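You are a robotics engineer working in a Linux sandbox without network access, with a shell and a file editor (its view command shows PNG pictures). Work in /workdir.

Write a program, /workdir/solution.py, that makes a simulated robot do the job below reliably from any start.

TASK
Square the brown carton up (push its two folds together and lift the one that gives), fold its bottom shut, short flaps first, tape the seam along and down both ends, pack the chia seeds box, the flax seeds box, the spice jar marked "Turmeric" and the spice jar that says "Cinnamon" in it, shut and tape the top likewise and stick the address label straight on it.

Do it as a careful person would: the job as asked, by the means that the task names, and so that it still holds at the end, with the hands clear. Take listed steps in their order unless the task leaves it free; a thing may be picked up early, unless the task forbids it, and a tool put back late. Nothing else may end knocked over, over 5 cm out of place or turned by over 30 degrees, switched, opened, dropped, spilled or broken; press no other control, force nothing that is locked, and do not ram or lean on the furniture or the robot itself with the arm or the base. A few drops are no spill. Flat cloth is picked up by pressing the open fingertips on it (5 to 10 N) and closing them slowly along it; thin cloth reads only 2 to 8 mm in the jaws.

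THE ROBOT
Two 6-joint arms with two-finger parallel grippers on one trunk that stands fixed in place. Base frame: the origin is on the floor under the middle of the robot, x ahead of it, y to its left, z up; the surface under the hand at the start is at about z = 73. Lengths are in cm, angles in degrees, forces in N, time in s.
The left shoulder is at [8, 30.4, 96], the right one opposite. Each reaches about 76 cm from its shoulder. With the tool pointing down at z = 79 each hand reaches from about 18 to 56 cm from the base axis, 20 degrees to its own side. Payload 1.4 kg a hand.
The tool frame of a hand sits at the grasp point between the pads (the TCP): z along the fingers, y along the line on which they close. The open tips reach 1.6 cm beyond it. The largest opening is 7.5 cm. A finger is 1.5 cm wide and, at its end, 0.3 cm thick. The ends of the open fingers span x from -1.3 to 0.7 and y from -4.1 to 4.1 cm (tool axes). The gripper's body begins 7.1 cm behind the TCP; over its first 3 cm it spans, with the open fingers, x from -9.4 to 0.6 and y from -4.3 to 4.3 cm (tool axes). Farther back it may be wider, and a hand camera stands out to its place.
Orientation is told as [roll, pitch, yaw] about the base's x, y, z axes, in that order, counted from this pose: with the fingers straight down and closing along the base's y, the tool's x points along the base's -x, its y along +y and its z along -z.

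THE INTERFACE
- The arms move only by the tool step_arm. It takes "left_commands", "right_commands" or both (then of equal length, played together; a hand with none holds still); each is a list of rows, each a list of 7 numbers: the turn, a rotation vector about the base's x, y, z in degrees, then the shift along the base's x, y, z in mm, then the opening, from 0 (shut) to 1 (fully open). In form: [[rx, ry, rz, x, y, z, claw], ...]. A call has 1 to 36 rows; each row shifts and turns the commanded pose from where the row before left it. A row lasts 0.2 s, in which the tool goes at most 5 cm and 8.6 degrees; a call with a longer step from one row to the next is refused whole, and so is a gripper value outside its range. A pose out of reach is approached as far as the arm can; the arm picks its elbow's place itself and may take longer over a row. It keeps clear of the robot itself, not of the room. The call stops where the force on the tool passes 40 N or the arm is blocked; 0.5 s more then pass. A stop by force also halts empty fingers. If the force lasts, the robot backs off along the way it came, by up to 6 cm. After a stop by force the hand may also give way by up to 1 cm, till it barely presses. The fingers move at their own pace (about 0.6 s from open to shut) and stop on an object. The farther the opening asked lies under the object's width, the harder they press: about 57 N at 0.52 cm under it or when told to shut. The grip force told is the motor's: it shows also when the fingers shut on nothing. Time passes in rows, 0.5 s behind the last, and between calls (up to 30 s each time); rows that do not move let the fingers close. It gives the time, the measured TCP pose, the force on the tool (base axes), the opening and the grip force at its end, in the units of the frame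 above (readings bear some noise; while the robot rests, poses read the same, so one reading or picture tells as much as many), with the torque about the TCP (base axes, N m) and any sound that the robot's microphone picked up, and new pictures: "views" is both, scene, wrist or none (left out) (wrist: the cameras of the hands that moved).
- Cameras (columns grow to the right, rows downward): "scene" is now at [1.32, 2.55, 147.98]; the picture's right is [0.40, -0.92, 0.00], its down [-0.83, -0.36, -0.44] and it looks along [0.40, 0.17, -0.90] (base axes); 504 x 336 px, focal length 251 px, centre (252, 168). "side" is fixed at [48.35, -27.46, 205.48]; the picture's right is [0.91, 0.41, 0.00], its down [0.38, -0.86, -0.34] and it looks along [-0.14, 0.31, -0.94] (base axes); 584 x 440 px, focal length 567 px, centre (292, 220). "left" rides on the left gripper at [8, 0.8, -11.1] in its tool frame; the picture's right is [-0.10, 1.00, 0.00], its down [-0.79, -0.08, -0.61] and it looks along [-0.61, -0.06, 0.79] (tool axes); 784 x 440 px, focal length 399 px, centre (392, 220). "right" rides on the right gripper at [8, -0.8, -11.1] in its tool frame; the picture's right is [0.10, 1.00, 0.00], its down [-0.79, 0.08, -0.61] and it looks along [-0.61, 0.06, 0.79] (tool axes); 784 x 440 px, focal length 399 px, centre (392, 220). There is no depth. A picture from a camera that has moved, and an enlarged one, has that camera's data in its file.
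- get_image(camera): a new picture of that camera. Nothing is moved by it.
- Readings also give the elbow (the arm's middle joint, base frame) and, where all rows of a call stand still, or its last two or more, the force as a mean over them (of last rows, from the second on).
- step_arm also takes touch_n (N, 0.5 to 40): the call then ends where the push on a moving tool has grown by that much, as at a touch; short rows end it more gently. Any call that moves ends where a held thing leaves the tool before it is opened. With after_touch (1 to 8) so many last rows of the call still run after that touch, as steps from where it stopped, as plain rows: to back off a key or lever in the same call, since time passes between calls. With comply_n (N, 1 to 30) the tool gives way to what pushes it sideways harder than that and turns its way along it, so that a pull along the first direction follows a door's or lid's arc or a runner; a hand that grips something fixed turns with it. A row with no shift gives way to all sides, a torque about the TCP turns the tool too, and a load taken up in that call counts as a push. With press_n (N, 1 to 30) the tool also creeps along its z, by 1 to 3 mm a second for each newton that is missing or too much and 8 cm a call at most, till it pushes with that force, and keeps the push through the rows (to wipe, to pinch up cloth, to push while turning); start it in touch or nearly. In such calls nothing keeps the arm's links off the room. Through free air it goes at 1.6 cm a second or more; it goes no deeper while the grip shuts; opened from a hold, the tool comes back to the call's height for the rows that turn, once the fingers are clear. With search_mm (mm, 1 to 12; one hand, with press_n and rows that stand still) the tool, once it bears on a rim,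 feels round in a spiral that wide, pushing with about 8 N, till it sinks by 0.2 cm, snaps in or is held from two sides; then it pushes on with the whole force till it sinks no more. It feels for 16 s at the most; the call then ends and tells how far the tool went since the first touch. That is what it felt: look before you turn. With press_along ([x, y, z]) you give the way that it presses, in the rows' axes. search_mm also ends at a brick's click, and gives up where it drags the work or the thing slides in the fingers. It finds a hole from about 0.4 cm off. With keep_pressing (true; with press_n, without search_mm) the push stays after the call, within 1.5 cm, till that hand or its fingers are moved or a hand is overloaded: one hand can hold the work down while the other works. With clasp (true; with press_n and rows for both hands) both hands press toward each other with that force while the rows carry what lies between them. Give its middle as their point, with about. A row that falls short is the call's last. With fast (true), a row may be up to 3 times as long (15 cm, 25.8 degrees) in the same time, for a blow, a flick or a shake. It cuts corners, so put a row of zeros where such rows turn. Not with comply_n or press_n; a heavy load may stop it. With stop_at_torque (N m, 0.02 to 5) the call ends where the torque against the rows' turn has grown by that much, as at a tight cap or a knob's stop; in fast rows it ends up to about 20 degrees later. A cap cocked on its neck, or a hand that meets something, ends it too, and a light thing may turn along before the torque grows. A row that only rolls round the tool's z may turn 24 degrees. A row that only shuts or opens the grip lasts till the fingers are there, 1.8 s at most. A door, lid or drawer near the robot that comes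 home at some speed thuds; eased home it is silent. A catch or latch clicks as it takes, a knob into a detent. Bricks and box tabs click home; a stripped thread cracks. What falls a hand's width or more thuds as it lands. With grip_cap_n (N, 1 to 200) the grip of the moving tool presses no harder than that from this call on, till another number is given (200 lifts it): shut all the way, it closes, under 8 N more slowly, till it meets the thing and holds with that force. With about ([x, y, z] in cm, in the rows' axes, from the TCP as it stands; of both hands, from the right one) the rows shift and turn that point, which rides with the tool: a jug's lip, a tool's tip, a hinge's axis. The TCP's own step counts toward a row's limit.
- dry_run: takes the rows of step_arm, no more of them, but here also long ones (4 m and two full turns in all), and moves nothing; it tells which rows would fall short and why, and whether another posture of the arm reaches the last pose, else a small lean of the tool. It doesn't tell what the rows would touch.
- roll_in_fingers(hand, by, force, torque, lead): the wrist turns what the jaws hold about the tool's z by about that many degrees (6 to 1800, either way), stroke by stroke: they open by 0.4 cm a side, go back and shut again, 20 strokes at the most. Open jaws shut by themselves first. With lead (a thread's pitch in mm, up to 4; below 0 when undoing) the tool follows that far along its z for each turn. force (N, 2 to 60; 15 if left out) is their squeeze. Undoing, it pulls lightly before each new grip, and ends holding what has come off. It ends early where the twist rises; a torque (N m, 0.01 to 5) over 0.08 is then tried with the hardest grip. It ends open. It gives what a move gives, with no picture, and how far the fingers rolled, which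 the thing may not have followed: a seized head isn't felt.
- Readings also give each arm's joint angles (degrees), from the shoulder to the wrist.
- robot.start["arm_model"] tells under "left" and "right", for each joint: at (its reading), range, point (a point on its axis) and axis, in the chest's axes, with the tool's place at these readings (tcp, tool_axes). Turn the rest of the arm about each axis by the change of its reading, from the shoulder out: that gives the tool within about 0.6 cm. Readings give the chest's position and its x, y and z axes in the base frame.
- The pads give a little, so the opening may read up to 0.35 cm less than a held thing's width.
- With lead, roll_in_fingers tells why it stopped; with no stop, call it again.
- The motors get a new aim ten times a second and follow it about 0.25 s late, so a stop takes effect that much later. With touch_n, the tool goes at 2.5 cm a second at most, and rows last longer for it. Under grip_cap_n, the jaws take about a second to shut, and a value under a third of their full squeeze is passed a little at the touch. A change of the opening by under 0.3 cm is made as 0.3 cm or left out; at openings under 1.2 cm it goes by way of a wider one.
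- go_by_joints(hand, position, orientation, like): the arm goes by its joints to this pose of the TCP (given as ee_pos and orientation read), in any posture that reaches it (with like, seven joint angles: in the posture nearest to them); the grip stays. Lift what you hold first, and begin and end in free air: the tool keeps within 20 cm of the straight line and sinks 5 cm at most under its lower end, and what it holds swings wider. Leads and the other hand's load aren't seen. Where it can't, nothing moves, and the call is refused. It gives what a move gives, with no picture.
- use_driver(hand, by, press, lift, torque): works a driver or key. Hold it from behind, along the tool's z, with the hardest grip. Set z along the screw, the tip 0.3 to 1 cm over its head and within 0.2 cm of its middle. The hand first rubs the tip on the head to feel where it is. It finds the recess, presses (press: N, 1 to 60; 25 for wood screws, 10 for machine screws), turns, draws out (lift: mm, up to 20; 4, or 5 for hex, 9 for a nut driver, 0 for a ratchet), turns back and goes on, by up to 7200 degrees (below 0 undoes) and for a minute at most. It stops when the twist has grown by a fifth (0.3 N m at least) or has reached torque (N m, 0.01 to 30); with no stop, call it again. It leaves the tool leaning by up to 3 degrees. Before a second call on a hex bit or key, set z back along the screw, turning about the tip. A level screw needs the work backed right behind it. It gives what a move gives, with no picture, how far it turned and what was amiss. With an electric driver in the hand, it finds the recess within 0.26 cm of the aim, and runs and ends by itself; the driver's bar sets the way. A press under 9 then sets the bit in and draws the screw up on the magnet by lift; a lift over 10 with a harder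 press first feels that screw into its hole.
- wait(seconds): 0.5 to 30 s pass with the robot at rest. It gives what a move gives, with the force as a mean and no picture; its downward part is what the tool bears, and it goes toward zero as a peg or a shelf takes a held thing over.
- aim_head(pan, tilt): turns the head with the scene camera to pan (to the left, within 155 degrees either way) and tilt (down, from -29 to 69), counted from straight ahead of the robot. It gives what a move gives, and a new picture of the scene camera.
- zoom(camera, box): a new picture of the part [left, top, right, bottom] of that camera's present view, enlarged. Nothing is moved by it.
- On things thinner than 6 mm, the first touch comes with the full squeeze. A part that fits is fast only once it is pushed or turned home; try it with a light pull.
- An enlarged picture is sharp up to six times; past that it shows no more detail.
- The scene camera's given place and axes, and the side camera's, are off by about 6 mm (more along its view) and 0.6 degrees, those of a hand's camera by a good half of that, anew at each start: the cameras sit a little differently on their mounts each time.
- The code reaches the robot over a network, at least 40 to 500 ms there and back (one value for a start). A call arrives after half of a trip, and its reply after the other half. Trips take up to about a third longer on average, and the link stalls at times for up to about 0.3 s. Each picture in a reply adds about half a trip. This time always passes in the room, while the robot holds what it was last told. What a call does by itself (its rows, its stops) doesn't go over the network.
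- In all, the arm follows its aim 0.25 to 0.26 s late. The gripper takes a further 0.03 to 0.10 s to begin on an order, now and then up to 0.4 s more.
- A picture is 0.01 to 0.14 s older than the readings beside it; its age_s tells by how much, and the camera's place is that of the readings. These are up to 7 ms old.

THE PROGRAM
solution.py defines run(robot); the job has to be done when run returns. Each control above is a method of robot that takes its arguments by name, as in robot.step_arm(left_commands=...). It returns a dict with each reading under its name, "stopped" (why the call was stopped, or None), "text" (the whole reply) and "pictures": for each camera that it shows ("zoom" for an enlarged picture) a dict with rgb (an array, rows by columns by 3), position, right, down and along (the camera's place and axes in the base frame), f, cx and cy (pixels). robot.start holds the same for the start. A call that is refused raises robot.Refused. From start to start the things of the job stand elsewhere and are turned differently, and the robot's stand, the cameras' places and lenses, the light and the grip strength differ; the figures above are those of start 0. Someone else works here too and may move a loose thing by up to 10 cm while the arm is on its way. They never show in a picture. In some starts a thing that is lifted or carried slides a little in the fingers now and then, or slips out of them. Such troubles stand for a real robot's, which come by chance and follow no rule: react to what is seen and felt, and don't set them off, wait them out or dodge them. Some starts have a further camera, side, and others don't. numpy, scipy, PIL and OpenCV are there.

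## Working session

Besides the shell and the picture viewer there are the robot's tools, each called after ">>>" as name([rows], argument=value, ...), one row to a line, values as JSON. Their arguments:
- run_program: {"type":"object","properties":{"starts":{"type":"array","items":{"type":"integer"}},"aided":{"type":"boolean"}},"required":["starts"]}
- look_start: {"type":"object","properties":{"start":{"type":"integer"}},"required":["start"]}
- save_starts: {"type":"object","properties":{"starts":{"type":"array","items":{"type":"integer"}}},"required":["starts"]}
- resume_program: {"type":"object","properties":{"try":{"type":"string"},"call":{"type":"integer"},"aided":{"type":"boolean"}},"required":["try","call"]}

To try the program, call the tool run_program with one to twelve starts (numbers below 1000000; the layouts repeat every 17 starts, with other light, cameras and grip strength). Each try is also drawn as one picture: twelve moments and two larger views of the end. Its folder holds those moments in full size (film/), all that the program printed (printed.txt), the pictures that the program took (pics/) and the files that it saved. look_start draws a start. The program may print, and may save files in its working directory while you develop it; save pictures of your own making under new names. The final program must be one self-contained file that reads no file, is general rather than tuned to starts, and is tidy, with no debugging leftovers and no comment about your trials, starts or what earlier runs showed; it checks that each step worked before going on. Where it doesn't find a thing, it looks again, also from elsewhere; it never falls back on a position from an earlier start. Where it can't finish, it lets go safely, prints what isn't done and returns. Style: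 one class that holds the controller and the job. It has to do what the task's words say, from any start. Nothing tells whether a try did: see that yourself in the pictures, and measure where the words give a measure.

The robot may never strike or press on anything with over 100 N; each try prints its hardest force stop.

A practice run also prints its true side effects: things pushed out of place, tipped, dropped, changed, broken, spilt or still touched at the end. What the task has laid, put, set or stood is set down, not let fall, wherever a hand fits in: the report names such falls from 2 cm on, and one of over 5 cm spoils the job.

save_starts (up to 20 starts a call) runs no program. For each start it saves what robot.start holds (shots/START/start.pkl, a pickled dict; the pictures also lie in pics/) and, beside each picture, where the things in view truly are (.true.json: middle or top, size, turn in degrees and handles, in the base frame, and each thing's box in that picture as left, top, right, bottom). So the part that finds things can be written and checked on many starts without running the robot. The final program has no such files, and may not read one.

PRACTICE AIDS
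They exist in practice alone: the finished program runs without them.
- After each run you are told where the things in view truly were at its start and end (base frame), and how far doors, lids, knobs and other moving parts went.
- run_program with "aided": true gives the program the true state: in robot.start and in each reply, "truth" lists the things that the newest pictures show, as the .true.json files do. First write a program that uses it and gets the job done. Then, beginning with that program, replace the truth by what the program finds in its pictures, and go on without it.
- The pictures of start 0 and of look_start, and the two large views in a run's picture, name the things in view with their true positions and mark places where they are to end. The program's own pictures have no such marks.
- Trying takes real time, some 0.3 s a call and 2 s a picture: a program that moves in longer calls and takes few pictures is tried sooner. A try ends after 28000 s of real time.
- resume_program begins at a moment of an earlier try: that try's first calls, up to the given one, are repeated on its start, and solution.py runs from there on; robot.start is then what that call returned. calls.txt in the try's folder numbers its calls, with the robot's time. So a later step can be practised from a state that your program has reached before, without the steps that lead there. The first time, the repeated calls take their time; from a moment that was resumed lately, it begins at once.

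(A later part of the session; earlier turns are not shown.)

>>> run_program(starts=[3], aided=true)

```text
start 3: the program ran to its end; ended at 44 s after 28 calls; force stops 0; side effects: none; picture: runs/008_start3/film.png
truly, at the start (base frame, cm): brown carton middle [47.2, -14.4, 73.2], turned -86.0 degrees; chia seeds box middle [43.1, 16.8, 77.2], turned -76.0 degrees; brown carton inside top [43.0, -14.6, 79.8], turned -86.0 degrees; flax seeds box middle [45.0, 6.3, 77.2], turned -85.0 degrees; spice jar middle [34.7, 15.1, 77.0], turned -70.0 degrees; spice jar middle [36.6, 4.7, 77.0], turned -88.0 degrees; address label middle [53.9, 13.5, 81.0], turned -80.0 degrees; lid middle [34.7, 15.1, 79.9], turned -70.0 degrees; lid middle [36.6, 4.7, 79.9], turned -88.0 degrees; brown carton left bottom flap middle [39.3, -12.3, 73.8], turned to 0.0 degrees (shut 90.0, open 0.0); brown carton front bottom flap middle [39.1, -14.9, 73.2], turned to 0.0 degrees (shut 90.0, open 0.0); parcel parts tray middle [47.9, 12.4, 73.4], turned -80.0 degrees; brown carton left wall middle [47.1, -11.9, 73.8], turned to 2.0 degrees (shut 90.0, open 0.0); brown carton back bottom flap middle [39.9, -27.8, 74.0], turned to 0.0 degrees (shut 90.0, open 0.0); label feeder middle [57.7, 14.1, 77.2], turned -80.0 degrees; brown carton back wall middle [48.0, -27.3, 74.0], turned to 178.0 degrees (shut 90.0, open 0.0)
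truly, at the end (base frame, cm): brown carton middle [47.2, -14.4, 73.2], turned -86.0 degrees; chia seeds box middle [43.1, 16.8, 77.2], turned -76.0 degrees; brown carton inside top [43.0, -14.6, 79.8], turned -86.0 degrees; flax seeds box middle [45.0, 6.2, 77.2], turned -84.0 degrees; spice jar middle [34.7, 15.1, 77.0], turned -70.0 degrees; spice jar middle [36.6, 4.7, 77.0], turned -88.0 degrees; address label middle [53.9, 13.5, 81.0], turned -80.0 degrees; brown carton left wall middle [47.1, -11.9, 73.8], turned to 2.0 degrees (shut 90.0, open 0.0); brown carton left top flap middle [54.8, -11.4, 73.8], turned to 0.0 degrees (shut 90.0, open 0.0); brown carton left bottom flap middle [39.3, -12.3, 73.8], turned to 0.0 degrees (shut 90.0, open 0.0); brown carton front top flap middle [55.3, -13.9, 73.2], turned to 0.0 degrees (shut 90.0, open 0.0); brown carton front bottom flap middle [39.1, -14.9, 73.2], turned to 0.0 degrees (shut 90.0, open 0.0); brown carton back wall middle [48.0, -27.3, 74.0], turned to 178.0 degrees (shut 90.0, open 0.0); lid middle [36.6, 4.7, 79.9], turned -88.0 degrees; brown carton back bottom flap middle [39.9, -27.8, 74.0], turned to 0.0 degrees (shut 90.0, open 0.0); brown carton back top flap middle [56.1, -26.8, 74.0], turned to 0.0 degrees (shut 90.0, open 0.0)
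truly, parts that move: brown carton left bottom flap turns from 90 (shut) to 0 (open) degrees: 0 at the start, 0 to 0 on the way, 0 at the end; brown carton front bottom flap turns from 90 (shut) to 0 (open) degrees: 0 at the start, 0 to 0 on the way, 0 at the end; brown carton left wall turns from 90 (shut) to 0 (open) degrees: 2 at the start, 2 to 2 on the way, 2 at the end; brown carton back bottom flap turns from 90 (shut) to 0 (open) degrees: 0 at the start, 0 to 0 on the way, 0 at the end; brown carton back wall turns from 90 (shut) to 0 (open) degrees: 178 at the start, 178 to 178 on the way, 178 at the end; brown carton left top flap turns from 90 (shut) to 0 (open) degrees: 0 at the start, 0 to 0 on the way, 0 at the end; brown carton back top flap turns from 90 (shut) to 0 (open) degrees: 0 at the start, 0 to 0 on the way, 0 at the end; brown carton front top flap turns from 90 (shut) to 0 (open) degrees: 0 at the start, 0 to 0 on the way, 0 at the end
he tool got
[7] hold |l p 46.7 -3.8 77.3 dp -0.0 0.0 -0.0 F -0.9 0.1 1.3 w 0.0
[8] up |l p 46.7 -3.8 77.3 dp -0.0 0.0 -0.3 F 1.4 -0.9 0.1 w 0.0
[9] table |r p 48.3 -38.2 75.7 dp 0.0 0.0 0.0 F -0.3 -0.2 -0.9 w 0.0 STOP stopped in row 6 (right hand): the force on the tool changed by as much as was asked; the commanded pose now lies on the row's line, as far along as the tool got
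[10] hold |r p 48.3 -38.2 75.7 dp 0.0 0.0 -0.0 F -0.7 -0.4 -1.2 w 0.0
[11] up |r p 48.3 -38.3 75.8 dp -0.0 -0.0 -0.2 F 1.2 -0.5 -0.8 w 0.0
[13] push |l p 46.8 -4.1 77.6 dp 0.0 0.1 -0.0 F -1.3 0.6 1.3 w 0.0 |r p 48.2 -37.9 75.9 dp -0.1 -0.2 -0.1 F 1.8 -0.3 -1.4 w 0.0
[14] push |l p 46.8 -4.5 77.5 dp -0.0 0.1 -0.1 F -0.2 1.9 -0.4 w 0.0 |r p 48.3 -37.4 75.9 dp 0.0 -0.2 -0.1 F 0.0 0.4 -0.4 w 0.0
[15] push |l p 46.8 -4.9 77.6 dp 0.0 0.1 0.0 F -0.8 1.3 0.2 w 0.0 |r p 48.2 -36.9 75.9 dp -0.1 -0.2 -0.0 F 0.3 -0.9 -0.5 w 0.0
[16] push |l p 46.9 -5.3 77.6 dp 0.0 0.1 -0.0 F -1.5 1.2 0.0 w 0.0 |r p 48.2 -36.3 75.9 dp 0.0 -0.1 -0.0 F 0.9 -0.5 -0.5 w 0.0
       C=[47.2, -14.4, 73.2] yaw -86.0 tilt 0 backB=0 backT=0 backW=178 frontB=0 frontT=0 leftB=0 leftT=0 leftW=2
[18] arc 5 |l p 46.9 -5.3 77.6 dp 0.0 0.1 -0.0 F -1.3 1.2 1.1 w 0.0 |r p 48.2 -36.3 77.0 dp -0.0 -0.1 -0.1 F 0.8 -0.9 -1.4 w 0.0
[19] arc 10 |l p 46.9 -5.3 77.6 dp 0.0 0.1 -0.0 F -1.5 0.6 0.0 w 0.0 |r p 48.1 -36.1 78.1 dp -0.1 -0.0 -0.1 F 0.9 -1.2 -0.7 w 0.0
       C=[47.2, -14.4, 73.2] yaw -86.0 tilt 0 backB=0 backT=0 backW=178 frontB=0 frontT=0 leftB=0 leftT=0 leftW=2
[21] arc 20 |l p 46.9 -5.4 77.6 dp 0.1 0.0 -0.0 F -0.8 1.5 1.3 w 0.0 |r p 48.1 -35.4 80.3 dp -0.0 0.0 -0.1 F 0.2 0.1 -0.5 w 0.0
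[22] arc 35 |l p 46.9 -5.4 77.6 dp 0.1 0.0 -0.0 F -0.5 0.5 -0.2 w 0.0 |r p 48.2 -34.1 82.2 dp 0.2 -0.2 -0.1 F 1.7 -0.1 -1.2 w 0.0
       C=[47.2, -14.4, 73.2] yaw -86.0 tilt 0 backB=0 backT=0 backW=178 frontB=0 frontT=0 leftB=0 leftT=0 leftW=2
[24] arc 50 |l p 46.9 -5.4 77.6 dp 0.1 0.0 -0.0 F -1.1 1.1 0.8 w 0.0 |r p 48.2 -31.7 84.4 dp 0.3 -0.1 0.0 F 1.1 0.5 -0.3 w 0.0
[25] arc 70 |l p 46.9 -5.4 77.6 dp 0.0 0.0 -0.0 F 0.3 0.6 0.0 w 0.0 |r p 47.7 -27.7 86.3 dp 0.0 -0.0 -0.0 F -2.4 -0.4 0.7 w 0.0
       C=[47.2, -14.4, 73.2] yaw -86.0 tilt 0 backB=0 backT=0 backW=178 frontB=0 frontT=0 leftB=0 leftT=0 leftW=2
[27] arc 90 |l p 46.9 -5.4 77.6 dp 0.0 0.0 0.0 F -0.6 0.5 -0.1 w 0.0 |r p 47.4 -23.3 86.9 dp 0.0 -0.1 -0.1 F 2.0 -0.8 -0.5 w 0.0
       C=[47.2, -14.4, 73.2] yaw -86.0 tilt 0 backB=0 backT=0 backW=178 frontB=0 frontT=0 leftB=0 leftT=0 leftW=2
```

```bash
cd /workdir; ./last
```

```text
runs/008_start3
```

View /workdir/view/a.png

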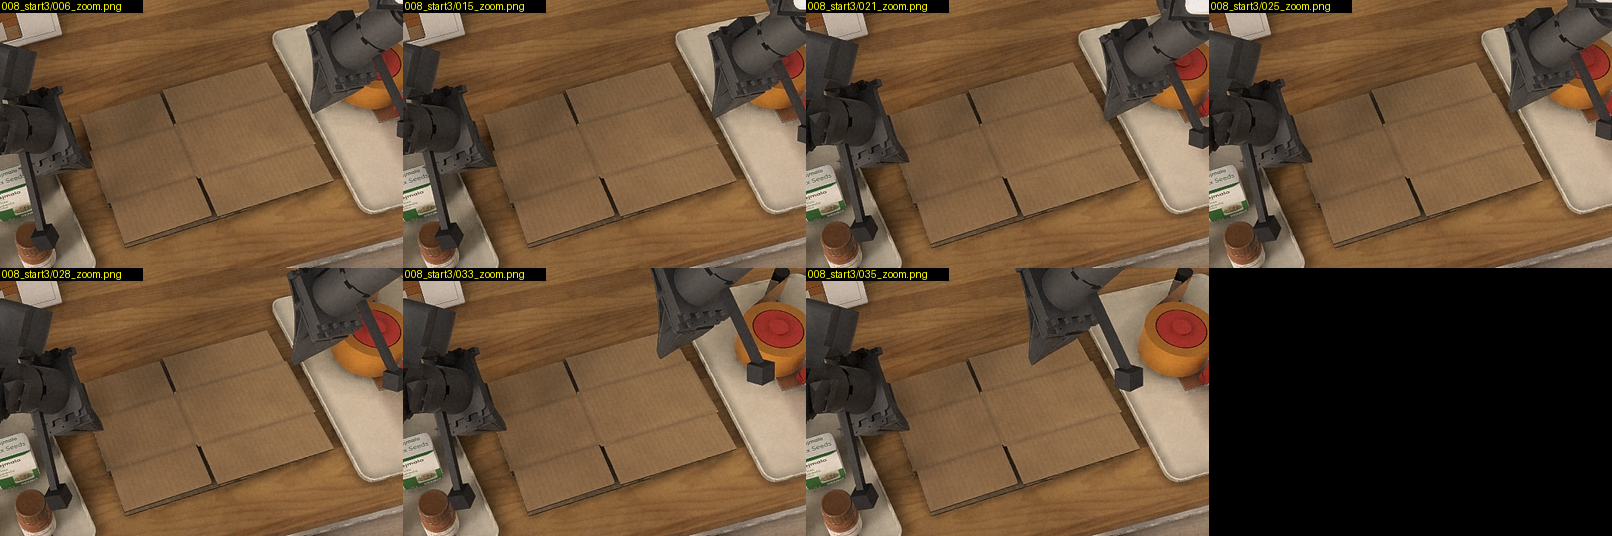

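```bash
cd /workdir; python3 - <<'EOF'
s=open('lib.py').read()
s=s.replace("""            for h in paths: s.cmd[h]=s.pose(h) if short else trace[h][min(N,a+36)-1]
""","""            m=re.search(r'row (\\d+)',str(r['stopped']))
            for h in paths:
                if m and 'on the row' in r['stopped']:
                    i=a+int(m[1])-1; A=trace[h][i-1] if i else s.cmd[h]; B=trace[h][i]; d=B[0]-A[0]
                    s.cmd[h]=(A[0]+d*((s.pose(h)[0]-A[0])@d)/(d@d+1e-9),B[1])
                else: s.cmd[h]=s.pose(h) if short else trace[h][min(N,a+36)-1]
""").replace("import numpy as np, json, math","import numpy as np, json, math, re")
s=s.replace("t+=' STOP '+str(s.last['stopped'])","t+=' STOP '+str(s.last['stopped']).replace('the force on the tool changed by as much as was asked; the commanded pose now lies on the row\\'s line, as far along as the tool got','touch')")
open('lib.py','w').write(s)
EOF
cat > exp/e4.py <<'EOF'
def run(robot):
    b=Bot(robot); b.call('aim_head',pan=-15,tilt=58)
    c=np.array([47.2,-14.4,73]); ya=math.radians(-86.3); e=np.array([math.cos(ya),math.sin(ya),0]); n=np.cross(Z,e)
    L=c-9*e; Rr=c+22*e; mid=c+6*e+[0,0,5]
    RL=frame(unit(.1*e+.35*n-.9*Z),y=-e); RR=frame(unit(-.1*e+.1*n-.9*Z),y=-e)
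    tipL=lambda P,R: P-R@np.array([0,0,1.6])
    b.path({'left':[(tipL(L-1.2*e+12*Z,RL),RL)],'right':[(tipL(Rr+.7*e+12*Z,RR),RR)]},grip={'left':0,'right':0})
    b.path({'left':[(tipL(L-1.2*e+2*Z,RL),RL)],'right':[(tipL(Rr+.7*e+2*Z,RR),RR)]},step=2,hold=2); b.show('above')
    for h in ('left','right'):
        b.by(h,-3.5*Z,step=.3,touch_n=4); b.show('table',[h])
        b.by(h,.2*Z,hold=3)
    b.snap(mid)
    for k in range(4):
        b.path({'left':[(b.cmd['left'][0]+.4*e,RL)],'right':[(b.cmd['right'][0]-.5*e,RR)]},step=.2,hold=2); b.show('push')
    b.snap(mid); b.carton()
    P0=b.cmd['right'][0]
    for th in (5,10,20,35,50,60):
        t=math.radians(th)
        b.go('right',P0-13*(1-math.cos(t))*e+13*math.sin(t)*Z*(1 if th<30 else .85),step=.5,hold=2); b.show(f'arc {th}')
        if th in (10,35,60): b.snap(mid); b.carton()
EOF
./mk exp/e4.py
```

```text
(no output)
```

>>> run_program(starts=[3], aided=true)

```text
start 3: the program ran to its end; ended at 36 s after 23 calls; force stops 0; side effects: none; picture: runs/009_start3/film.png
truly, at the start (base frame, cm): brown carton middle [47.2, -14.4, 73.2], turned -86.0 degrees; chia seeds box middle [43.1, 16.8, 77.2], turned -76.0 degrees; brown carton inside top [43.0, -14.6, 79.8], turned -86.0 degrees; flax seeds box middle [45.0, 6.3, 77.2], turned -85.0 degrees; spice jar middle [34.7, 15.1, 77.0], turned -70.0 degrees; spice jar middle [36.6, 4.7, 77.0], turned -88.0 degrees; address label middle [53.9, 13.5, 81.0], turned -80.0 degrees; lid middle [34.7, 15.1, 79.9], turned -70.0 degrees; lid middle [36.6, 4.7, 79.9], turned -88.0 degrees; brown carton left bottom flap middle [39.3, -12.3, 73.8], turned to 0.0 degrees (shut 90.0, open 0.0); brown carton front bottom flap middle [39.1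, -14.9, 73.2], turned to 0.0 degrees (shut 90.0, open 0.0); parcel parts tray middle [47.9, 12.4, 73.4], turned -80.0 degrees; brown carton left wall middle [47.1, -11.9, 73.8], turned to 2.0 degrees (shut 90.0, open 0.0); brown carton back bottom flap middle [39.9, -27.8, 74.0], turned to 0.0 degrees (shut 90.0, open 0.0); label feeder middle [57.7, 14.1, 77.2], turned -80.0 degrees; brown carton back wall middle [48.0, -27.3, 74.0], turned to 178.0 degrees (shut 90.0, open 0.0)
truly, at the end (base frame, cm): brown carton middle [47.2, -14.4, 73.2], turned -86.0 degrees; chia seeds box middle [43.1, 16.8, 77.2], turned -76.0 degrees; brown carton inside top [43.0, -14.6, 79.8], turned -86.0 degrees; flax seeds box middle [45.0, 6.3, 77.2], turned -85.0 degrees; spice jar middle [34.7, 15.1, 77.0], turned -70.0 degrees; spice jar middle [36.6, 4.7, 77.0], turned -88.0 degrees; address label middle [53.9, 13.5, 81.0], turned -80.0 degrees; brown carton left wall middle [47.1, -11.9, 73.8], turned to 2.0 degrees (shut 90.0, open 0.0); brown carton left bottom flap middle [39.3, -12.3, 73.8], turned to 0.0 degrees (shut 90.0, open 0.0); brown carton left top flap middle [54.8, -11.4, 73.8], turned to 0.0 degrees (shut 90.0, open 0.0); brown carton back wall middle [48.0, -27.3, 74.0], turned to 178.0 degrees (shut 90.0, open 0.0); brown carton front bottom flap middle [39.1, -14.9, 73.2], turned to 0.0 degrees (shut 90.0, open 0.0); brown carton front top flap middle [55.3, -13.9, 73.2], turned to 0.0 degrees (shut 90.0, open 0.0); brown carton back bottom flap middle [39.9, -27.8, 74.0], turned to 0.0 degrees (shut 90.0, open 0.0); lid middle [36.6, 4.7, 79.9], turned -88.0 degrees; brown carton back top flap middle [56.1, -26.8, 74.0], turned to 0.0 degrees (shut 90.0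, open 0.0)
truly, parts that move: brown carton left bottom flap turns from 90 (shut) to 0 (open) degrees: 0 at the start, 0 to 0 on the way, 0 at the end; brown carton front bottom flap turns from 90 (shut) to 0 (open) degrees: 0 at the start, 0 to 0 on the way, 0 at the end; brown carton left wall turns from 90 (shut) to 0 (open) degrees: 2 at the start, 2 to 2 on the way, 2 at the end; brown carton back bottom flap turns from 90 (shut) to 0 (open) degrees: 0 at the start, 0 to 0 on the way, 0 at the end; brown carton back wall turns from 90 (shut) to 0 (open) degrees: 178 at the start, 178 to 178 on the way, 178 at the end; brown carton left top flap turns from 90 (shut) to 0 (open) degrees: 0 at the start, 0 to 0 on the way, 0 at the end; brown carton back top flap turns from 90 (shut) to 0 (open) degrees: 0 at the start, 0 to 0 on the way, 0 at the end; brown carton front top flap turns from 90 (shut) to 0 (open) degrees: 0 at the start, 0 to 0 on the way, 0 at the end
[3] above |l p 46.0 -4.1 76.9 dp 0.1 0.0 0.4 F -0.3 -0.4 0.1 w 0.0 |r p 48.7 -37.4 76.9 dp 0.2 -0.1 0.4 F -0.3 -0.5 -0.5 w 0.0
[4] table |l p 46.0 -4.0 76.7 dp -0.0 0.0 0.0 F 0.3 0.1 0.1 w 0.0 STOP stopped in row 2 (left hand): touch
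[6] table |r p 48.8 -37.5 76.4 dp 0.3 -0.2 0.0 F 4.5 -0.9 -2.0 w 0.0 STOP stopped in row 5 (right hand): touch
[10] push |l p 46.2 -4.3 77.2 dp 0.2 0.2 0.3 F -1.8 0.5 0.7 w 0.0 |r p 48.6 -37.1 76.4 dp 0.1 -0.3 -0.1 F 0.8 -1.0 0.2 w 0.0
[11] push |l p 46.1 -4.7 77.1 dp 0.1 0.2 0.2 F -0.4 2.0 0.0 w 0.0 |r p 48.4 -36.5 76.5 dp -0.0 -0.3 -0.1 F 1.5 0.1 -0.8 w 0.0
[12] push |l p 46.1 -5.1 77.1 dp 0.1 0.2 0.2 F -1.2 0.7 -0.2 w 0.0 |r p 48.4 -36.0 76.5 dp 0.0 -0.3 -0.1 F 0.7 -0.6 -0.5 w 0.0
[13] push |l p 46.2 -5.5 77.2 dp 0.1 0.2 0.3 F -1.0 0.9 0.3 w 0.0 |r p 48.4 -35.6 76.5 dp 0.0 -0.3 -0.1 F 1.5 -0.5 0.4 w 0.0
       C=[47.2, -14.4, 73.2] yaw -86.0 tilt 0 backB=0 backT=0 backW=178 frontB=0 frontT=0 leftB=0 leftT=0 leftW=2
[15] arc 5 |l p 46.2 -5.5 77.2 dp 0.1 0.2 0.3 F -0.6 1.7 -0.2 w 0.0 |r p 48.3 -35.4 77.4 dp -0.0 -0.3 -0.3 F 0.1 -0.7 -0.3 w 0.0
[16] arc 10 |l p 46.2 -5.5 77.2 dp 0.1 0.2 0.3 F -1.0 1.2 0.1 w 0.0 |r p 48.4 -35.3 78.5 dp 0.0 -0.2 -0.4 F 0.5 -0.7 -0.1 w 0.0
       C=[47.2, -14.4, 73.2] yaw -86.0 tilt 0 backB=0 backT=0 backW=178 frontB=0 frontT=0 leftB=0 leftT=0 leftW=2
[18] arc 20 |l p 46.2 -5.5 77.2 dp 0.1 0.1 0.3 F -0.7 1.4 -0.3 w 0.0 |r p 48.4 -34.7 80.8 dp 0.1 -0.2 -0.2 F 0.5 -0.7 -0.7 w 0.0
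[19] arc 35 |l p 46.2 -5.6 77.2 dp 0.1 0.1 0.3 F -1.2 2.0 -0.8 w 0.0 |r p 48.3 -33.2 82.7 dp 0.1 -0.3 -0.2 F 1.1 -0.8 -0.2 w 0.0
       C=[47.2, -14.4, 73.2] yaw -86.0 tilt 0 backB=0 backT=0 backW=178 frontB=0 frontT=0 leftB=0 leftT=0 leftW=2
[21] arc 50 |l p 46.2 -5.6 77.2 dp 0.1 0.1 0.3 F -0.9 1.2 -0.2 w 0.0 |r p 48.2 -30.7 84.7 dp 0.1 -0.1 -0.3 F 0.9 0.0 -0.7 w 0.0
[22] arc 60 |l p 46.2 -5.6 77.2 dp 0.1 0.1 0.3 F -1.0 0.6 0.3 w 0.0 |r p 48.1 -28.9 85.9 dp 0.1 -0.2 -0.3 F 1.2 0.4 0.0 w 0.0
       C=[47.2, -14.4, 73.2] yaw -86.0 tilt 0 backB=0 backT=0 backW=178 frontB=0 frontT=0 leftB=0 leftT=0 leftW=2
```

```bash
cd /workdir; ./last zoom 3 .8; head -5 $(ls -dt runs/* | head -1)/printed.txt
```

```text
runs/009_start3
[3] above |l p 46.0 -4.1 76.9 dp 0.1 0.0 0.4 F -0.3 -0.4 0.1 w 0.0 |r p 48.7 -37.4 76.9 dp 0.2 -0.1 0.4 F -0.3 -0.5 -0.5 w 0.0
[4] table |l p 46.0 -4.0 76.7 dp -0.0 0.0 0.0 F 0.3 0.1 0.1 w 0.0 STOP stopped in row 2 (left hand): touch
[6] table |r p 48.8 -37.5 76.4 dp 0.3 -0.2 0.0 F 4.5 -0.9 -2.0 w 0.0 STOP stopped in row 5 (right hand): touch
[10] push |l p 46.2 -4.3 77.2 dp 0.2 0.2 0.3 F -1.8 0.5 0.7 w 0.0 |r p 48.6 -37.1 76.4 dp 0.1 -0.3 -0.1 F 0.8 -1.0 0.2 w 0.0
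[11] push |l p 46.1 -4.7 77.1 dp 0.1 0.2 0.2 F -0.4 2.0 0.0 w 0.0 |r p 48.4 -36.5 76.5 dp -0.0 -0.3 -0.1 F 1.5 0.1 -0.8 w 0.0
```

View /workdir/view/a.png

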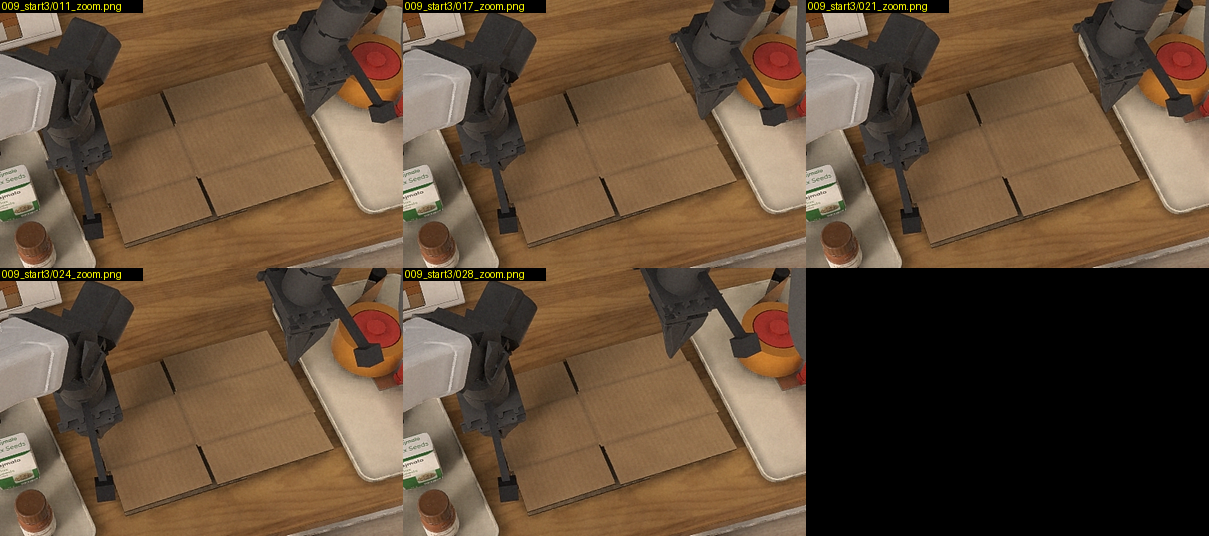

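```bash
cd /workdir; python3 - <<'EOF'
s=open('exp/e4.py').read()
s=s.replace("""        b.by(h,-3.5*Z,step=.3,touch_n=4); b.show('table',[h])
        b.by(h,.2*Z,hold=3)
""","""        for d in (1.5,.5,.5,.5,.5):
            b.by(h,-d*Z,step=.5,hold=2); b.show('down',[h])
        p=b.cmd[h][0].copy(); p[2]=b.pose(h)[0][2]+.1
        b.go(h,p,hold=3); b.show('up',[h])
""")
open('exp/e4.py','w').write(s)
EOF
./mk exp/e4.py
```

```text
(no output)
```

>>> run_program(starts=[3], aided=true)

```text
start 3: the program ran to its end; ended at 48 s after 31 calls; force stops 0; side effects: kit carton right is still touched; kit carton left is still touched; picture: runs/010_start3/film.png
truly, at the start (base frame, cm): brown carton middle [47.2, -14.4, 73.2], turned -86.0 degrees; chia seeds box middle [43.1, 16.8, 77.2], turned -76.0 degrees; brown carton inside top [43.0, -14.6, 79.8], turned -86.0 degrees; flax seeds box middle [45.0, 6.3, 77.2], turned -85.0 degrees; spice jar middle [34.7, 15.1, 77.0], turned -70.0 degrees; spice jar middle [36.6, 4.7, 77.0], turned -88.0 degrees; address label middle [53.9, 13.5, 81.0], turned -80.0 degrees; lid middle [34.7, 15.1, 79.9], turned -70.0 degrees; lid middle [36.6, 4.7, 79.9], turned -88.0 degrees; brown carton left bottom flap middle [39.3, -12.3, 73.8], turned to 0.0 degrees (shut 90.0, open 0.0); brown carton front bottom flap middle [39.1, -14.9, 73.2], turned to 0.0 degrees (shut 90.0, open 0.0); parcel parts tray middle [47.9, 12.4, 73.4], turned -80.0 degrees; brown carton left wall middle [47.1, -11.9, 73.8], turned to 2.0 degrees (shut 90.0, open 0.0); brown carton back bottom flap middle [39.9, -27.8, 74.0], turned to 0.0 degrees (shut 90.0, open 0.0); label feeder middle [57.7, 14.1, 77.2], turned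 -80.0 degrees; brown carton back wall middle [48.0, -27.3, 74.0], turned to 178.0 degrees (shut 90.0, open 0.0)
truly, at the end (base frame, cm): brown carton middle [47.4, -12.3, 76.0], turned -85.0 degrees; chia seeds box middle [43.1, 16.8, 77.2], turned -76.0 degrees; brown carton inside top [43.0, -10.5, 82.3], turned -85.0 degrees; flax seeds box middle [45.0, 6.3, 77.2], turned -85.0 degrees; spice jar middle [34.7, 15.1, 77.0], turned -70.0 degrees; spice jar middle [36.6, 4.7, 77.0], turned -88.0 degrees; address label middle [53.9, 13.5, 81.0], turned -80.0 degrees; brown carton left wall middle [47.2, -9.7, 75.8], turned to 2.0 degrees (shut 90.0, open 0.0); brown carton right wall middle [48.5, -26.9, 81.2], turned to 2.0 degrees (shut 90.0, open 0.0); brown carton back wall middle [48.3, -24.3, 80.9], turned to 178.0 degrees (shut 90.0, open 0.0); brown carton left bottom flap middle [39.5, -10.3, 75.8], turned to 0.0 degrees (shut 90.0, open 0.0); brown carton right bottom flap middle [40.8, -27.5, 81.1], turned to -0.0 degrees (shut 90.0, open 0.0); brown carton left top flap middle [54.9, -9.1, 75.8], turned to 0.0 degrees (shut 90.0, open 0.0); brown carton front bottom flap middle [39.3, -12.9, 76.0], turned to 0.0 degrees (shut 90.0, open 0.0); brown carton back bottom flap middle [40.2, -24.9, 80.9], turned to 0.0 degrees (shut 90.0, open 0.0); brown carton front top flap middle [55.5, -11.6, 76.0], turned to 0.0 degrees (shut 90.0, open 0.0)
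truly, parts that move: brown carton left bottom flap turns from 90 (shut) to 0 (open) degrees: 0 at the start, 0 to 0 on the way, 0 at the end; brown carton front bottom flap turns from 90 (shut) to 0 (open) degrees: 0 at the start, 0 to 0 on the way, 0 at the end; brown carton left wall turns from 90 (shut) to 0 (open) degrees: 2 at the start, 2 to 2 on the way, 2 at the end; brown carton back bottom flap turns from 90 (shut) to 0 (open) degrees: 0 at the start, 0 to 0 on the way, 0 at the end; brown carton back wall turns from 90 (shut) to 0 (open) degrees: 178 at the start, 178 to 178 on the way, 178 at the end; brown carton left top flap turns from 90 (shut) to 0 (open) degrees: 0 at the start, 0 to 0 on the way, 0 at the end; brown carton back top flap turns from 90 (shut) to 0 (open) degrees: 0 at the start, 0 to 0 on the way, 0 at the end; brown carton front top flap turns from 90 (shut) to 0 (open) degrees: 0 at the start, 0 to 0 on the way, 0 at the end
4 dp 0.1 -0.0 0.4 F -0.9 1.2 0.6 w 0.0
[5] down |l p 46.1 -4.2 74.9 dp 0.1 -0.1 0.4 F 0.2 -0.2 -0.1 w 0.0
[6] down |l p 46.1 -4.2 74.4 dp 0.1 -0.1 0.4 F -0.3 0.2 1.8 w 0.0
[7] down |l p 46.1 -4.2 74.4 dp 0.1 -0.1 0.9 F -0.9 1.5 4.0 w 0.0
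[8] down |l p 46.1 -4.1 74.4 dp 0.1 -0.1 1.4 F -1.8 1.1 4.3 w 0.0
[9] up |l p 46.1 -4.2 74.5 dp 0.1 -0.1 -0.0 F 0.6 -0.8 0.0 w 0.0
[10] down |r p 48.6 -37.4 75.4 dp 0.1 -0.1 0.3 F 0.8 0.4 -0.6 w 0.0
[11] down |r p 48.6 -37.4 74.8 dp 0.1 -0.1 0.2 F -0.5 0.3 -0.3 w 0.0
[12] down |r p 48.7 -37.4 74.6 dp 0.2 -0.2 0.5 F -1.9 -0.2 2.9 w 0.0
[13] down |r p 48.7 -37.4 74.6 dp 0.2 -0.1 1.0 F -1.6 0.5 3.2 w 0.0
[14] down |r p 48.7 -37.4 74.5 dp 0.2 -0.1 1.5 F -1.0 -0.2 5.8 w 0.0
[15] up |r p 48.7 -37.4 74.6 dp 0.2 -0.1 -0.1 F 1.2 0.3 0.4 w 0.0
[18] push |l p 46.1 -4.4 74.7 dp 0.1 0.1 0.2 F -0.9 1.6 0.3 w 0.0 |r p 48.6 -37.2 74.6 dp 0.1 -0.4 -0.1 F 1.6 -1.5 1.0 w 0.0
[19] push |l p 46.2 -4.9 74.8 dp 0.1 0.0 0.3 F 0.1 0.5 0.7 w 0.0 |r p 48.6 -36.6 74.6 dp 0.1 -0.3 -0.1 F 2.9 -1.8 0.0 w 0.0
[20] push |l p 46.2 -5.0 74.7 dp 0.1 0.3 0.3 F -1.4 1.7 1.6 w 0.0 |r p 48.5 -36.4 74.6 dp 0.1 -0.7 -0.1 F 2.2 -1.5 1.5 w 0.0
[21] push |l p 46.2 -4.9 74.7 dp 0.1 0.8 0.2 F -0.1 3.6 1.2 w 0.0 |r p 48.4 -36.3 74.6 dp 0.1 -1.0 -0.0 F 1.5 -1.7 -1.4 w 0.0
       C=[47.2, -14.2, 73.2] yaw -87.0 tilt 0 backB=0 backT=0 backW=178 frontB=0 frontT=0 leftB=0 leftT=0 leftW=2
[23] arc 5 |l p 46.2 -4.9 74.7 dp 0.1 0.8 0.2 F -1.3 2.6 1.2 w 0.0 |r p 48.4 -36.2 75.3 dp 0.0 -1.0 -0.5 F 0.2 -2.6 -0.2 w 0.0
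[24] arc 10 |l p 46.2 -4.9 74.7 dp 0.1 0.8 0.2 F 0.0 2.4 0.9 w 0.0 |r p 48.3 -36.1 76.3 dp -0.1 -1.1 -0.6 F 0.7 -2.1 -0.5 w 0.0
       C=[47.2, -14.2, 73.7] yaw -87.0 tilt 3 backB=0 backT=0 backW=178 frontB=0 frontT=0 leftB=0 leftT=0 leftW=2
[26] arc 20 |l p 46.2 -4.9 74.7 dp 0.1 0.8 0.2 F -1.6 2.5 1.8 w 0.0 |r p 48.4 -35.8 78.7 dp 0.1 -1.3 -0.4 F -0.4 -2.1 -0.9 w 0.0
[27] arc 35 |l p 46.1 -4.6 74.7 dp 0.1 1.1 0.2 F -0.9 2.2 0.8 w 0.0 |r p 48.6 -35.1 80.8 dp 0.4 -2.2 -0.2 F -0.1 -4.0 0.1 w 0.0
       C=[47.3, -13.7, 75.0] yaw -86.0 tilt 11 backB=0 backT=0 backW=178 frontB=0 frontT=0 leftB=0 leftT=0 leftW=2
[29] arc 50 |l p 46.1 -4.0 74.6 dp 0.1 1.7 0.1 F -1.7 3.7 2.8 w 0.0 |r p 48.7 -33.8 83.2 dp 0.6 -3.2 0.1 F 0.9 -5.5 0.5 w 0.0
[30] arc 60 |l p 46.1 -3.5 74.6 dp 0.1 2.2 0.1 F -0.5 4.6 2.8 w 0.0 |r p 48.9 -32.7 84.4 dp 0.9 -4.0 0.2 F 1.0 -6.8 1.0 w 0.0
       C=[47.4, -12.3, 76.0] yaw -85.0 tilt 18 backB=0 backT=0 backW=178 frontB=0 frontT=0 leftB=0 leftT=0 leftW=2
```

```bash
cd /workdir; ./last zoom 3 .8; head -12 $(ls -dt runs/* | head -1)/printed.txt
```

```text
runs/010_start3
[3] above |l p 46.0 -4.1 76.9 dp 0.1 0.0 0.4 F -0.3 -0.4 0.1 w 0.0 |r p 48.7 -37.4 76.9 dp 0.2 -0.1 0.4 F -0.3 -0.5 -0.5 w 0.0
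[4] down |l p 46.0 -4.1 75.4 dp 0.1 -0.0 0.4 F -0.9 1.2 0.6 w 0.0
[5] down |l p 46.1 -4.2 74.9 dp 0.1 -0.1 0.4 F 0.2 -0.2 -0.1 w 0.0
[6] down |l p 46.1 -4.2 74.4 dp 0.1 -0.1 0.4 F -0.3 0.2 1.8 w 0.0
[7] down |l p 46.1 -4.2 74.4 dp 0.1 -0.1 0.9 F -0.9 1.5 4.0 w 0.0
[8] down |l p 46.1 -4.1 74.4 dp 0.1 -0.1 1.4 F -1.8 1.1 4.3 w 0.0
[9] up |l p 46.1 -4.2 74.5 dp 0.1 -0.1 -0.0 F 0.6 -0.8 0.0 w 0.0
[10] down |r p 48.6 -37.4 75.4 dp 0.1 -0.1 0.3 F 0.8 0.4 -0.6 w 0.0
[11] down |r p 48.6 -37.4 74.8 dp 0.1 -0.1 0.2 F -0.5 0.3 -0.3 w 0.0
[12] down |r p 48.7 -37.4 74.6 dp 0.2 -0.2 0.5 F -1.9 -0.2 2.9 w 0.0
[13] down |r p 48.7 -37.4 74.6 dp 0.2 -0.1 1.0 F -1.6 0.5 3.2 w 0.0
[14] down |r p 48.7 -37.4 74.5 dp 0.2 -0.1 1.5 F -1.0 -0.2 5.8 w 0.0
```

View /workdir/view/a.png

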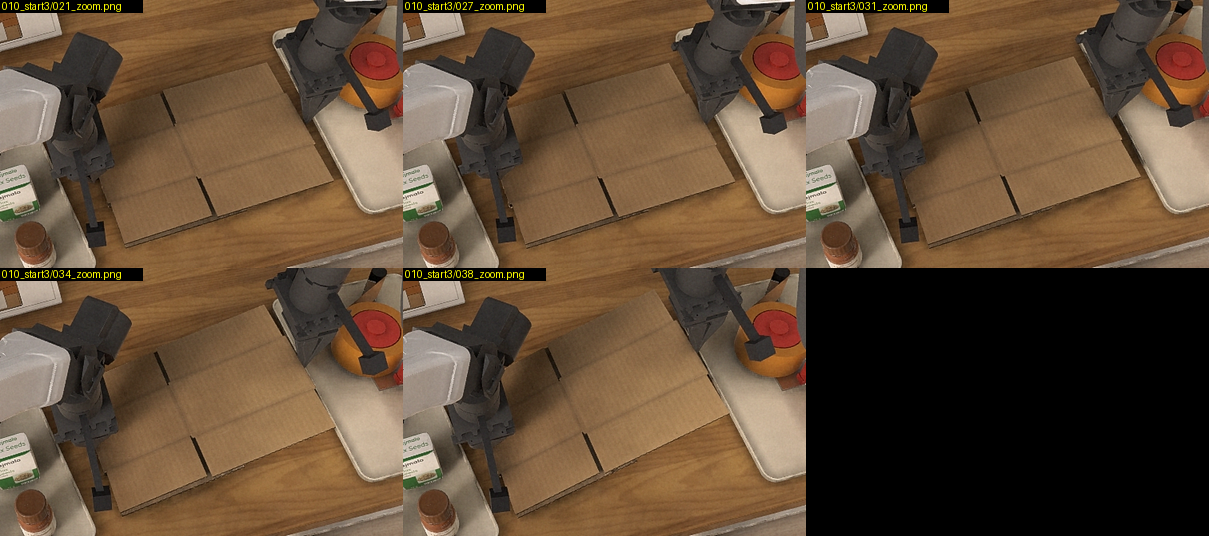

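```bash
cd /workdir
python3 - <<'EOF'
s=open('lib.py').read()
s=s.replace("""    def toread(s,h,p,R):
        q,m=s.joints(h,p,R)
""","""    def toread(s,h,p,R,F=None):
        q,m=s.joints(h,p,R)
        if m>=0 and F is not None and np.any(F):
            P,_,ax,pt=chain(h,q); q=q+np.degrees((np.cross(ax,P-pt)@F[:3]/100+ax@F[3:])/KP); m=min((q-LO).min(),(HI-q).min())
""").replace("STATE=None","KP=np.array([80,80,80,10,10,10.])\nSTATE=None")
s=s.replace("s.states={}; s.mem={}","s.states={}; s.mem={}; s.ff={h:np.zeros(6) for h in CAL}; s.log=[]")
s=s.replace("s.mem=STATE['mem']","s.mem=STATE['mem']; s.ff={h:np.array(v) for h,v in STATE.get('ff',s.ff).items()}")
s=s.replace("dict(n=s.n,grip","dict(n=s.n,ff={h:v.tolist() for h,v in s.ff.items()},grip")
s=s.replace("            p,R=s.pose(h); c,C=s.cmd[h]\n","""            p,R=s.pose(h); c,C=s.cmd[h]
            s.log.append(dict(h=h,qc=ik(h,*s.toread(h,c,C,s.ff[h]))[0].tolist(),q=ik(h,s.last[h+'_ee_pos'],rpy(s.last[h+'_orientation']))[0].tolist(),F=s.last[h+'_contact_force'],T=s.last[h+'_ft_torque'])); json.dump(s.log,open('log.json','w'))
""").replace("dp {f(p-c)} F","dp {f(p-c)} dR {np.degrees(Ro.from_matrix(R@C.T).magnitude()):.0f} F")
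a=s.index("        cur={h:s.cmd[h]"); b=s.index("        N=len(")
s=s[:a]+'''        cur={h:(*s.cmd[h],s.ff[h]) for h in paths}; trace={h:[] for h in paths}; first=dict(cur)
        if grip: s.grip.update(grip)
        for i in range(len(next(iter(paths.values())))):
            n=1; to={}
            for h in paths:
                w=paths[h][i]; F=cur[h][2] if len(w)<3 or w[2] is None else np.r_[w[2],np.zeros(6-len(w[2]))]
                to[h]=(np.array(w[0],float),w[1],F); rv=Ro.from_matrix(w[1]@cur[h][1].T).as_rotvec(degrees=True); dF=np.linalg.norm((F-cur[h][2])*[1,1,1,4,4,4])
                n=max(n,math.ceil(np.linalg.norm(w[0]-cur[h][0])/step+dF/fstep-1e-6),math.ceil(np.linalg.norm(rv)/turn+dF/5-1e-6))
            for h in paths:
                (a,A,f),(p,R,F)=cur[h],to[h]; rv=Ro.from_matrix(R@A.T).as_rotvec(degrees=True)
                trace[h]+=[(a+(p-a)*t,Ro.from_rotvec(rv*t,degrees=True).as_matrix()@A,f+(F-f)*t) for t in np.arange(1,n+1)/n]
                cur[h]=to[h]
        rows={}
        for h in paths:
            trace[h]+=[cur[h]]*hold; rd=[s.toread(h,*t) for t in [first[h]]+trace[h]]
            rows[h]=[[*map(float,Ro.from_matrix(b[1]@a[1].T).as_rotvec(degrees=True).round(5)),*map(float,((b[0]-a[0])*10).round(4)),float(s.grip[h])] for a,b in zip(rd,rd[1:])]
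'''+s[b:]
s=s.replace("def path(s,paths,step=3.,","def path(s,paths,fstep=2.5,step=3.,")
s=s.replace("else: s.cmd[h]=s.pose(h) if short else trace[h][min(N,a+36)-1]","""elif short: s.cmd[h]=s.pose(h); s.ff[h]=np.zeros(6)
                else: t=trace[h][min(N,a+36)-1]; s.cmd[h]=t[:2]; s.ff[h]=t[2]""")
s=s.replace("def go(s,h,p=None,R=None,g=None,**k):","def go(s,h,p=None,R=None,g=None,F=None,**k):").replace("s.path({h:[(p,R)]},grip","s.path({h:[(p,R,F)]},grip")
open('lib.py','w').write(s)
EOF
cat > exp/e5.py <<'EOF'
def run(robot):
    b=Bot(robot); b.tr=[]
    c=np.array([47.2,-14.4,73]); ya=math.radians(-86.3); e=np.array([math.cos(ya),math.sin(ya),0]); n=np.cross(Z,e)
    L=c-9*e; Rr=c+22*e; mid=c+6*e+[0,0,5]
    pl,RL=b.cmd['left']; pr,RR=b.cmd['right']; pl=pl+.8*e-.1*Z; pr=pr-1.0*e
    for F in (4,8,12,16,20):
        b.path({'left':[(pl,RL,F*e-2*Z)],'right':[(pr+.3*Z*(F>4),RR,-F*e)]},hold=3); b.show(f'push {F}')
        if F>10: b.snap(mid); b.carton()
        if b.pose('right')[0][2]>77: break
EOF
./mk exp/e5.py 010_start3 15; sed -n '14,17p' runs/010_start3/calls.txt
```

```text
14 23.4 s step_arm
15 25.0 s step_arm
16 25.3 s get_image
17 25.7 s zoom
```

>>> resume_program(try="010_start3", call=15, aided=true)

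```text
start 3: the program ran to its end; ended at 36 s after 9 calls; force stops 0; side effects: kit carton back is still touched; kit carton left is still touched; picture: runs/011_start3/film.png
truly, at the start (base frame, cm): brown carton middle [47.2, -14.4, 73.2], turned -86.0 degrees; chia seeds box middle [43.1, 16.8, 77.2], turned -76.0 degrees; brown carton inside top [43.0, -14.6, 79.8], turned -86.0 degrees; flax seeds box middle [45.0, 6.3, 77.2], turned -85.0 degrees; spice jar middle [34.7, 15.1, 77.0], turned -70.0 degrees; spice jar middle [36.6, 4.7, 77.0], turned -88.0 degrees; address label middle [53.9, 13.5, 81.0], turned -80.0 degrees; lid middle [34.7, 15.1, 79.9], turned -70.0 degrees; lid middle [36.6, 4.7, 79.9], turned -88.0 degrees; brown carton left bottom flap middle [39.3, -12.3, 73.8], turned to 0.0 degrees (shut 90.0, open 0.0); brown carton front bottom flap middle [39.1, -14.9, 73.2], turned to 0.0 degrees (shut 90.0, open 0.0); parcel parts tray middle [47.9, 12.4, 73.4], turned -80.0 degrees; brown carton left wall middle [47.1, -11.9, 73.8], turned to 2.0 degrees (shut 90.0, open 0.0); brown carton back bottom flap middle [39.9, -27.8, 74.0], turned to 0.0 degrees (shut 90.0, open 0.0); label feeder middle [57.7, 14.1, 77.2], turned -80.0 degrees; brown carton back wall middle [48.0, -27.3, 74.0], turned to 178.0 degrees (shut 90.0, open 0.0)
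truly, at the end (base frame, cm): brown carton middle [47.3, -14.3, 73.2], turned -86.0 degrees; chia seeds box middle [43.1, 16.8, 77.2], turned -76.0 degrees; brown carton inside top [43.1, -14.5, 79.9], turned -86.0 degrees; flax seeds box middle [45.0, 6.3, 77.2], turned -85.0 degrees; spice jar middle [34.7, 15.1, 77.0], turned -70.0 degrees; spice jar middle [36.6, 4.7, 77.0], turned -88.0 degrees; address label middle [53.9, 13.5, 81.0], turned -80.0 degrees; brown carton left wall middle [47.1, -11.7, 73.8], turned to 2.1 degrees (shut 90.0, open 0.0); brown carton right wall middle [48.2, -29.7, 73.6], turned to 2.1 degrees (shut 90.0, open 0.0); brown carton back wall middle [48.1, -27.2, 74.2], turned to 178.0 degrees (shut 90.0, open 0.0); brown carton left bottom flap middle [39.4, -12.2, 73.8], turned to 0.0 degrees (shut 90.0, open 0.0); brown carton right bottom flap middle [40.5, -30.2, 73.6], turned to -0.0 degrees (shut 90.0, open 0.0); brown carton left top flap middle [54.8, -11.3, 73.8], turned to 0.0 degrees (shut 90.0, open 0.0); brown carton front bottom flap middle [39.1, -14.8, 73.2], turned to 0.0 degrees (shut 90.0, open 0.0); brown carton back bottom flap middle [39.9, -27.7, 74.2], turned to 0.0 degrees (shut 90.0, open 0.0); brown carton back top flap middle [56.2, -26.7, 74.2], turned to 0.0 degrees (shut 90.0, open 0.0)
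truly, parts that move: brown carton left bottom flap turns from 90 (shut) to 0 (open) degrees: 0 at the start, 0 to 0 on the way, 0 at the end; brown carton front bottom flap turns from 90 (shut) to 0 (open) degrees: 0 at the start, 0 to 0 on the way, 0 at the end; brown carton left wall turns from 90 (shut) to 0 (open) degrees: 2 at the start, 2 to 2.1 on the way, 2.1 at the end; brown carton back bottom flap turns from 90 (shut) to 0 (open) degrees: 0 at the start, 0 to 0 on the way, 0 at the end; brown carton back wall turns from 90 (shut) to 0 (open) degrees: 178 at the start, 178 to 178 on the way, 178 at the end; brown carton left top flap turns from 90 (shut) to 0 (open) degrees: 0 at the start, 0 to 0 on the way, 0 at the end; brown carton back top flap turns from 90 (shut) to 0 (open) degrees: 0 at the start, 0 to 0 on the way, 0 at the end; brown carton front top flap turns from 90 (shut) to 0 (open) degrees: 0 at the start, 0 to 0 on the way, 0 at the end
[16] push 4 |l p 45.9 -5.1 74.6 dp -0.1 -0.2 0.3 dR 1 F -1.8 5.0 1.2 w 0.0 |r p 48.5 -36.3 74.7 dp 0.1 -0.0 0.0 dR 1 F 1.7 -4.5 1.3 w 0.0
[17] push 8 |l p 45.9 -5.3 74.7 dp -0.1 -0.4 0.3 dR 1 F 0.9 5.6 3.2 w 0.0 |r p 48.5 -36.1 74.7 dp 0.0 0.1 -0.2 dR 1 F 1.5 -8.6 0.0 w 0.0
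[18] push 12 |l p 45.9 -5.4 74.7 dp -0.1 -0.5 0.4 dR 1 F -1.8 12.0 2.4 w 0.0 |r p 48.5 -36.0 74.7 dp 0.0 0.2 -0.2 dR 1 F 1.7 -12.5 -0.2 w 0.0
       C=[47.3, -14.3, 73.2] yaw -87.0 tilt 0 backB=0 backT=0 backW=178 frontB=0 frontT=0 leftB=0 leftT=0 leftW=2
[21] push 16 |l p 45.9 -5.5 74.8 dp -0.1 -0.7 0.4 dR 1 F 0.1 13.5 3.1 w 0.0 |r p 48.5 -35.9 74.9 dp 0.1 0.3 -0.1 dR 1 F 0.9 -15.6 0.5 w 0.0
       C=[47.3, -14.3, 73.2] yaw -86.0 tilt 0 backB=0 backT=0 backW=178 frontB=0 frontT=0 leftB=0 leftT=0 leftW=2
[23] push 20 |l p 45.9 -5.7 74.9 dp -0.1 -0.8 0.5 dR 2 F -3.5 19.8 2.3 w 0.0 |r p 48.5 -35.8 74.9 dp 0.1 0.5 -0.1 dR 2 F 2.3 -19.0 -0.7 w 0.0
       C=[47.3, -14.3, 73.2] yaw -86.0 tilt 0 backB=0 backT=0 backW=178 frontB=0 frontT=0 leftB=0 leftT=0 leftW=2
```

```bash
cd /workdir
cat > exp/e5.py <<'EOF'
def run(robot):
    b=Bot(robot); b.tr=[]
    c=np.array([47.2,-14.4,73]); ya=math.radians(-86.3); e=np.array([math.cos(ya),math.sin(ya),0]); n=np.cross(Z,e)
    L=c-9*e; Rr=c+22*e; mid=c+6*e+[0,0,5]
    pl,RL=b.cmd['left']; pr,RR=b.cmd['right']; pl=pl+.8*e-.1*Z; pr=pr-1.0*e
    R2=frame(unit(.27*e+.3*n-.9*Z),y=-e); pl=pl+1.6*RL[:,2]-1.6*R2[:,2]; RL=R2
    b.go('left',pl-.8*e,RL,F=-2*Z)
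    for F in (4,8,12,16,20,25):
        b.path({'left':[(pl,RL,F*e-4*Z)],'right':[(pr+.3*Z*(F>4),RR,-F*e+F*.1*Z)]},hold=3); b.show(f'push {F}')
        if F>10: b.snap(mid); b.carton()
        if b.pose('right')[0][2]>77: break
EOF
./mk exp/e5.py 010_start3 15
```

```text
(no output)
```

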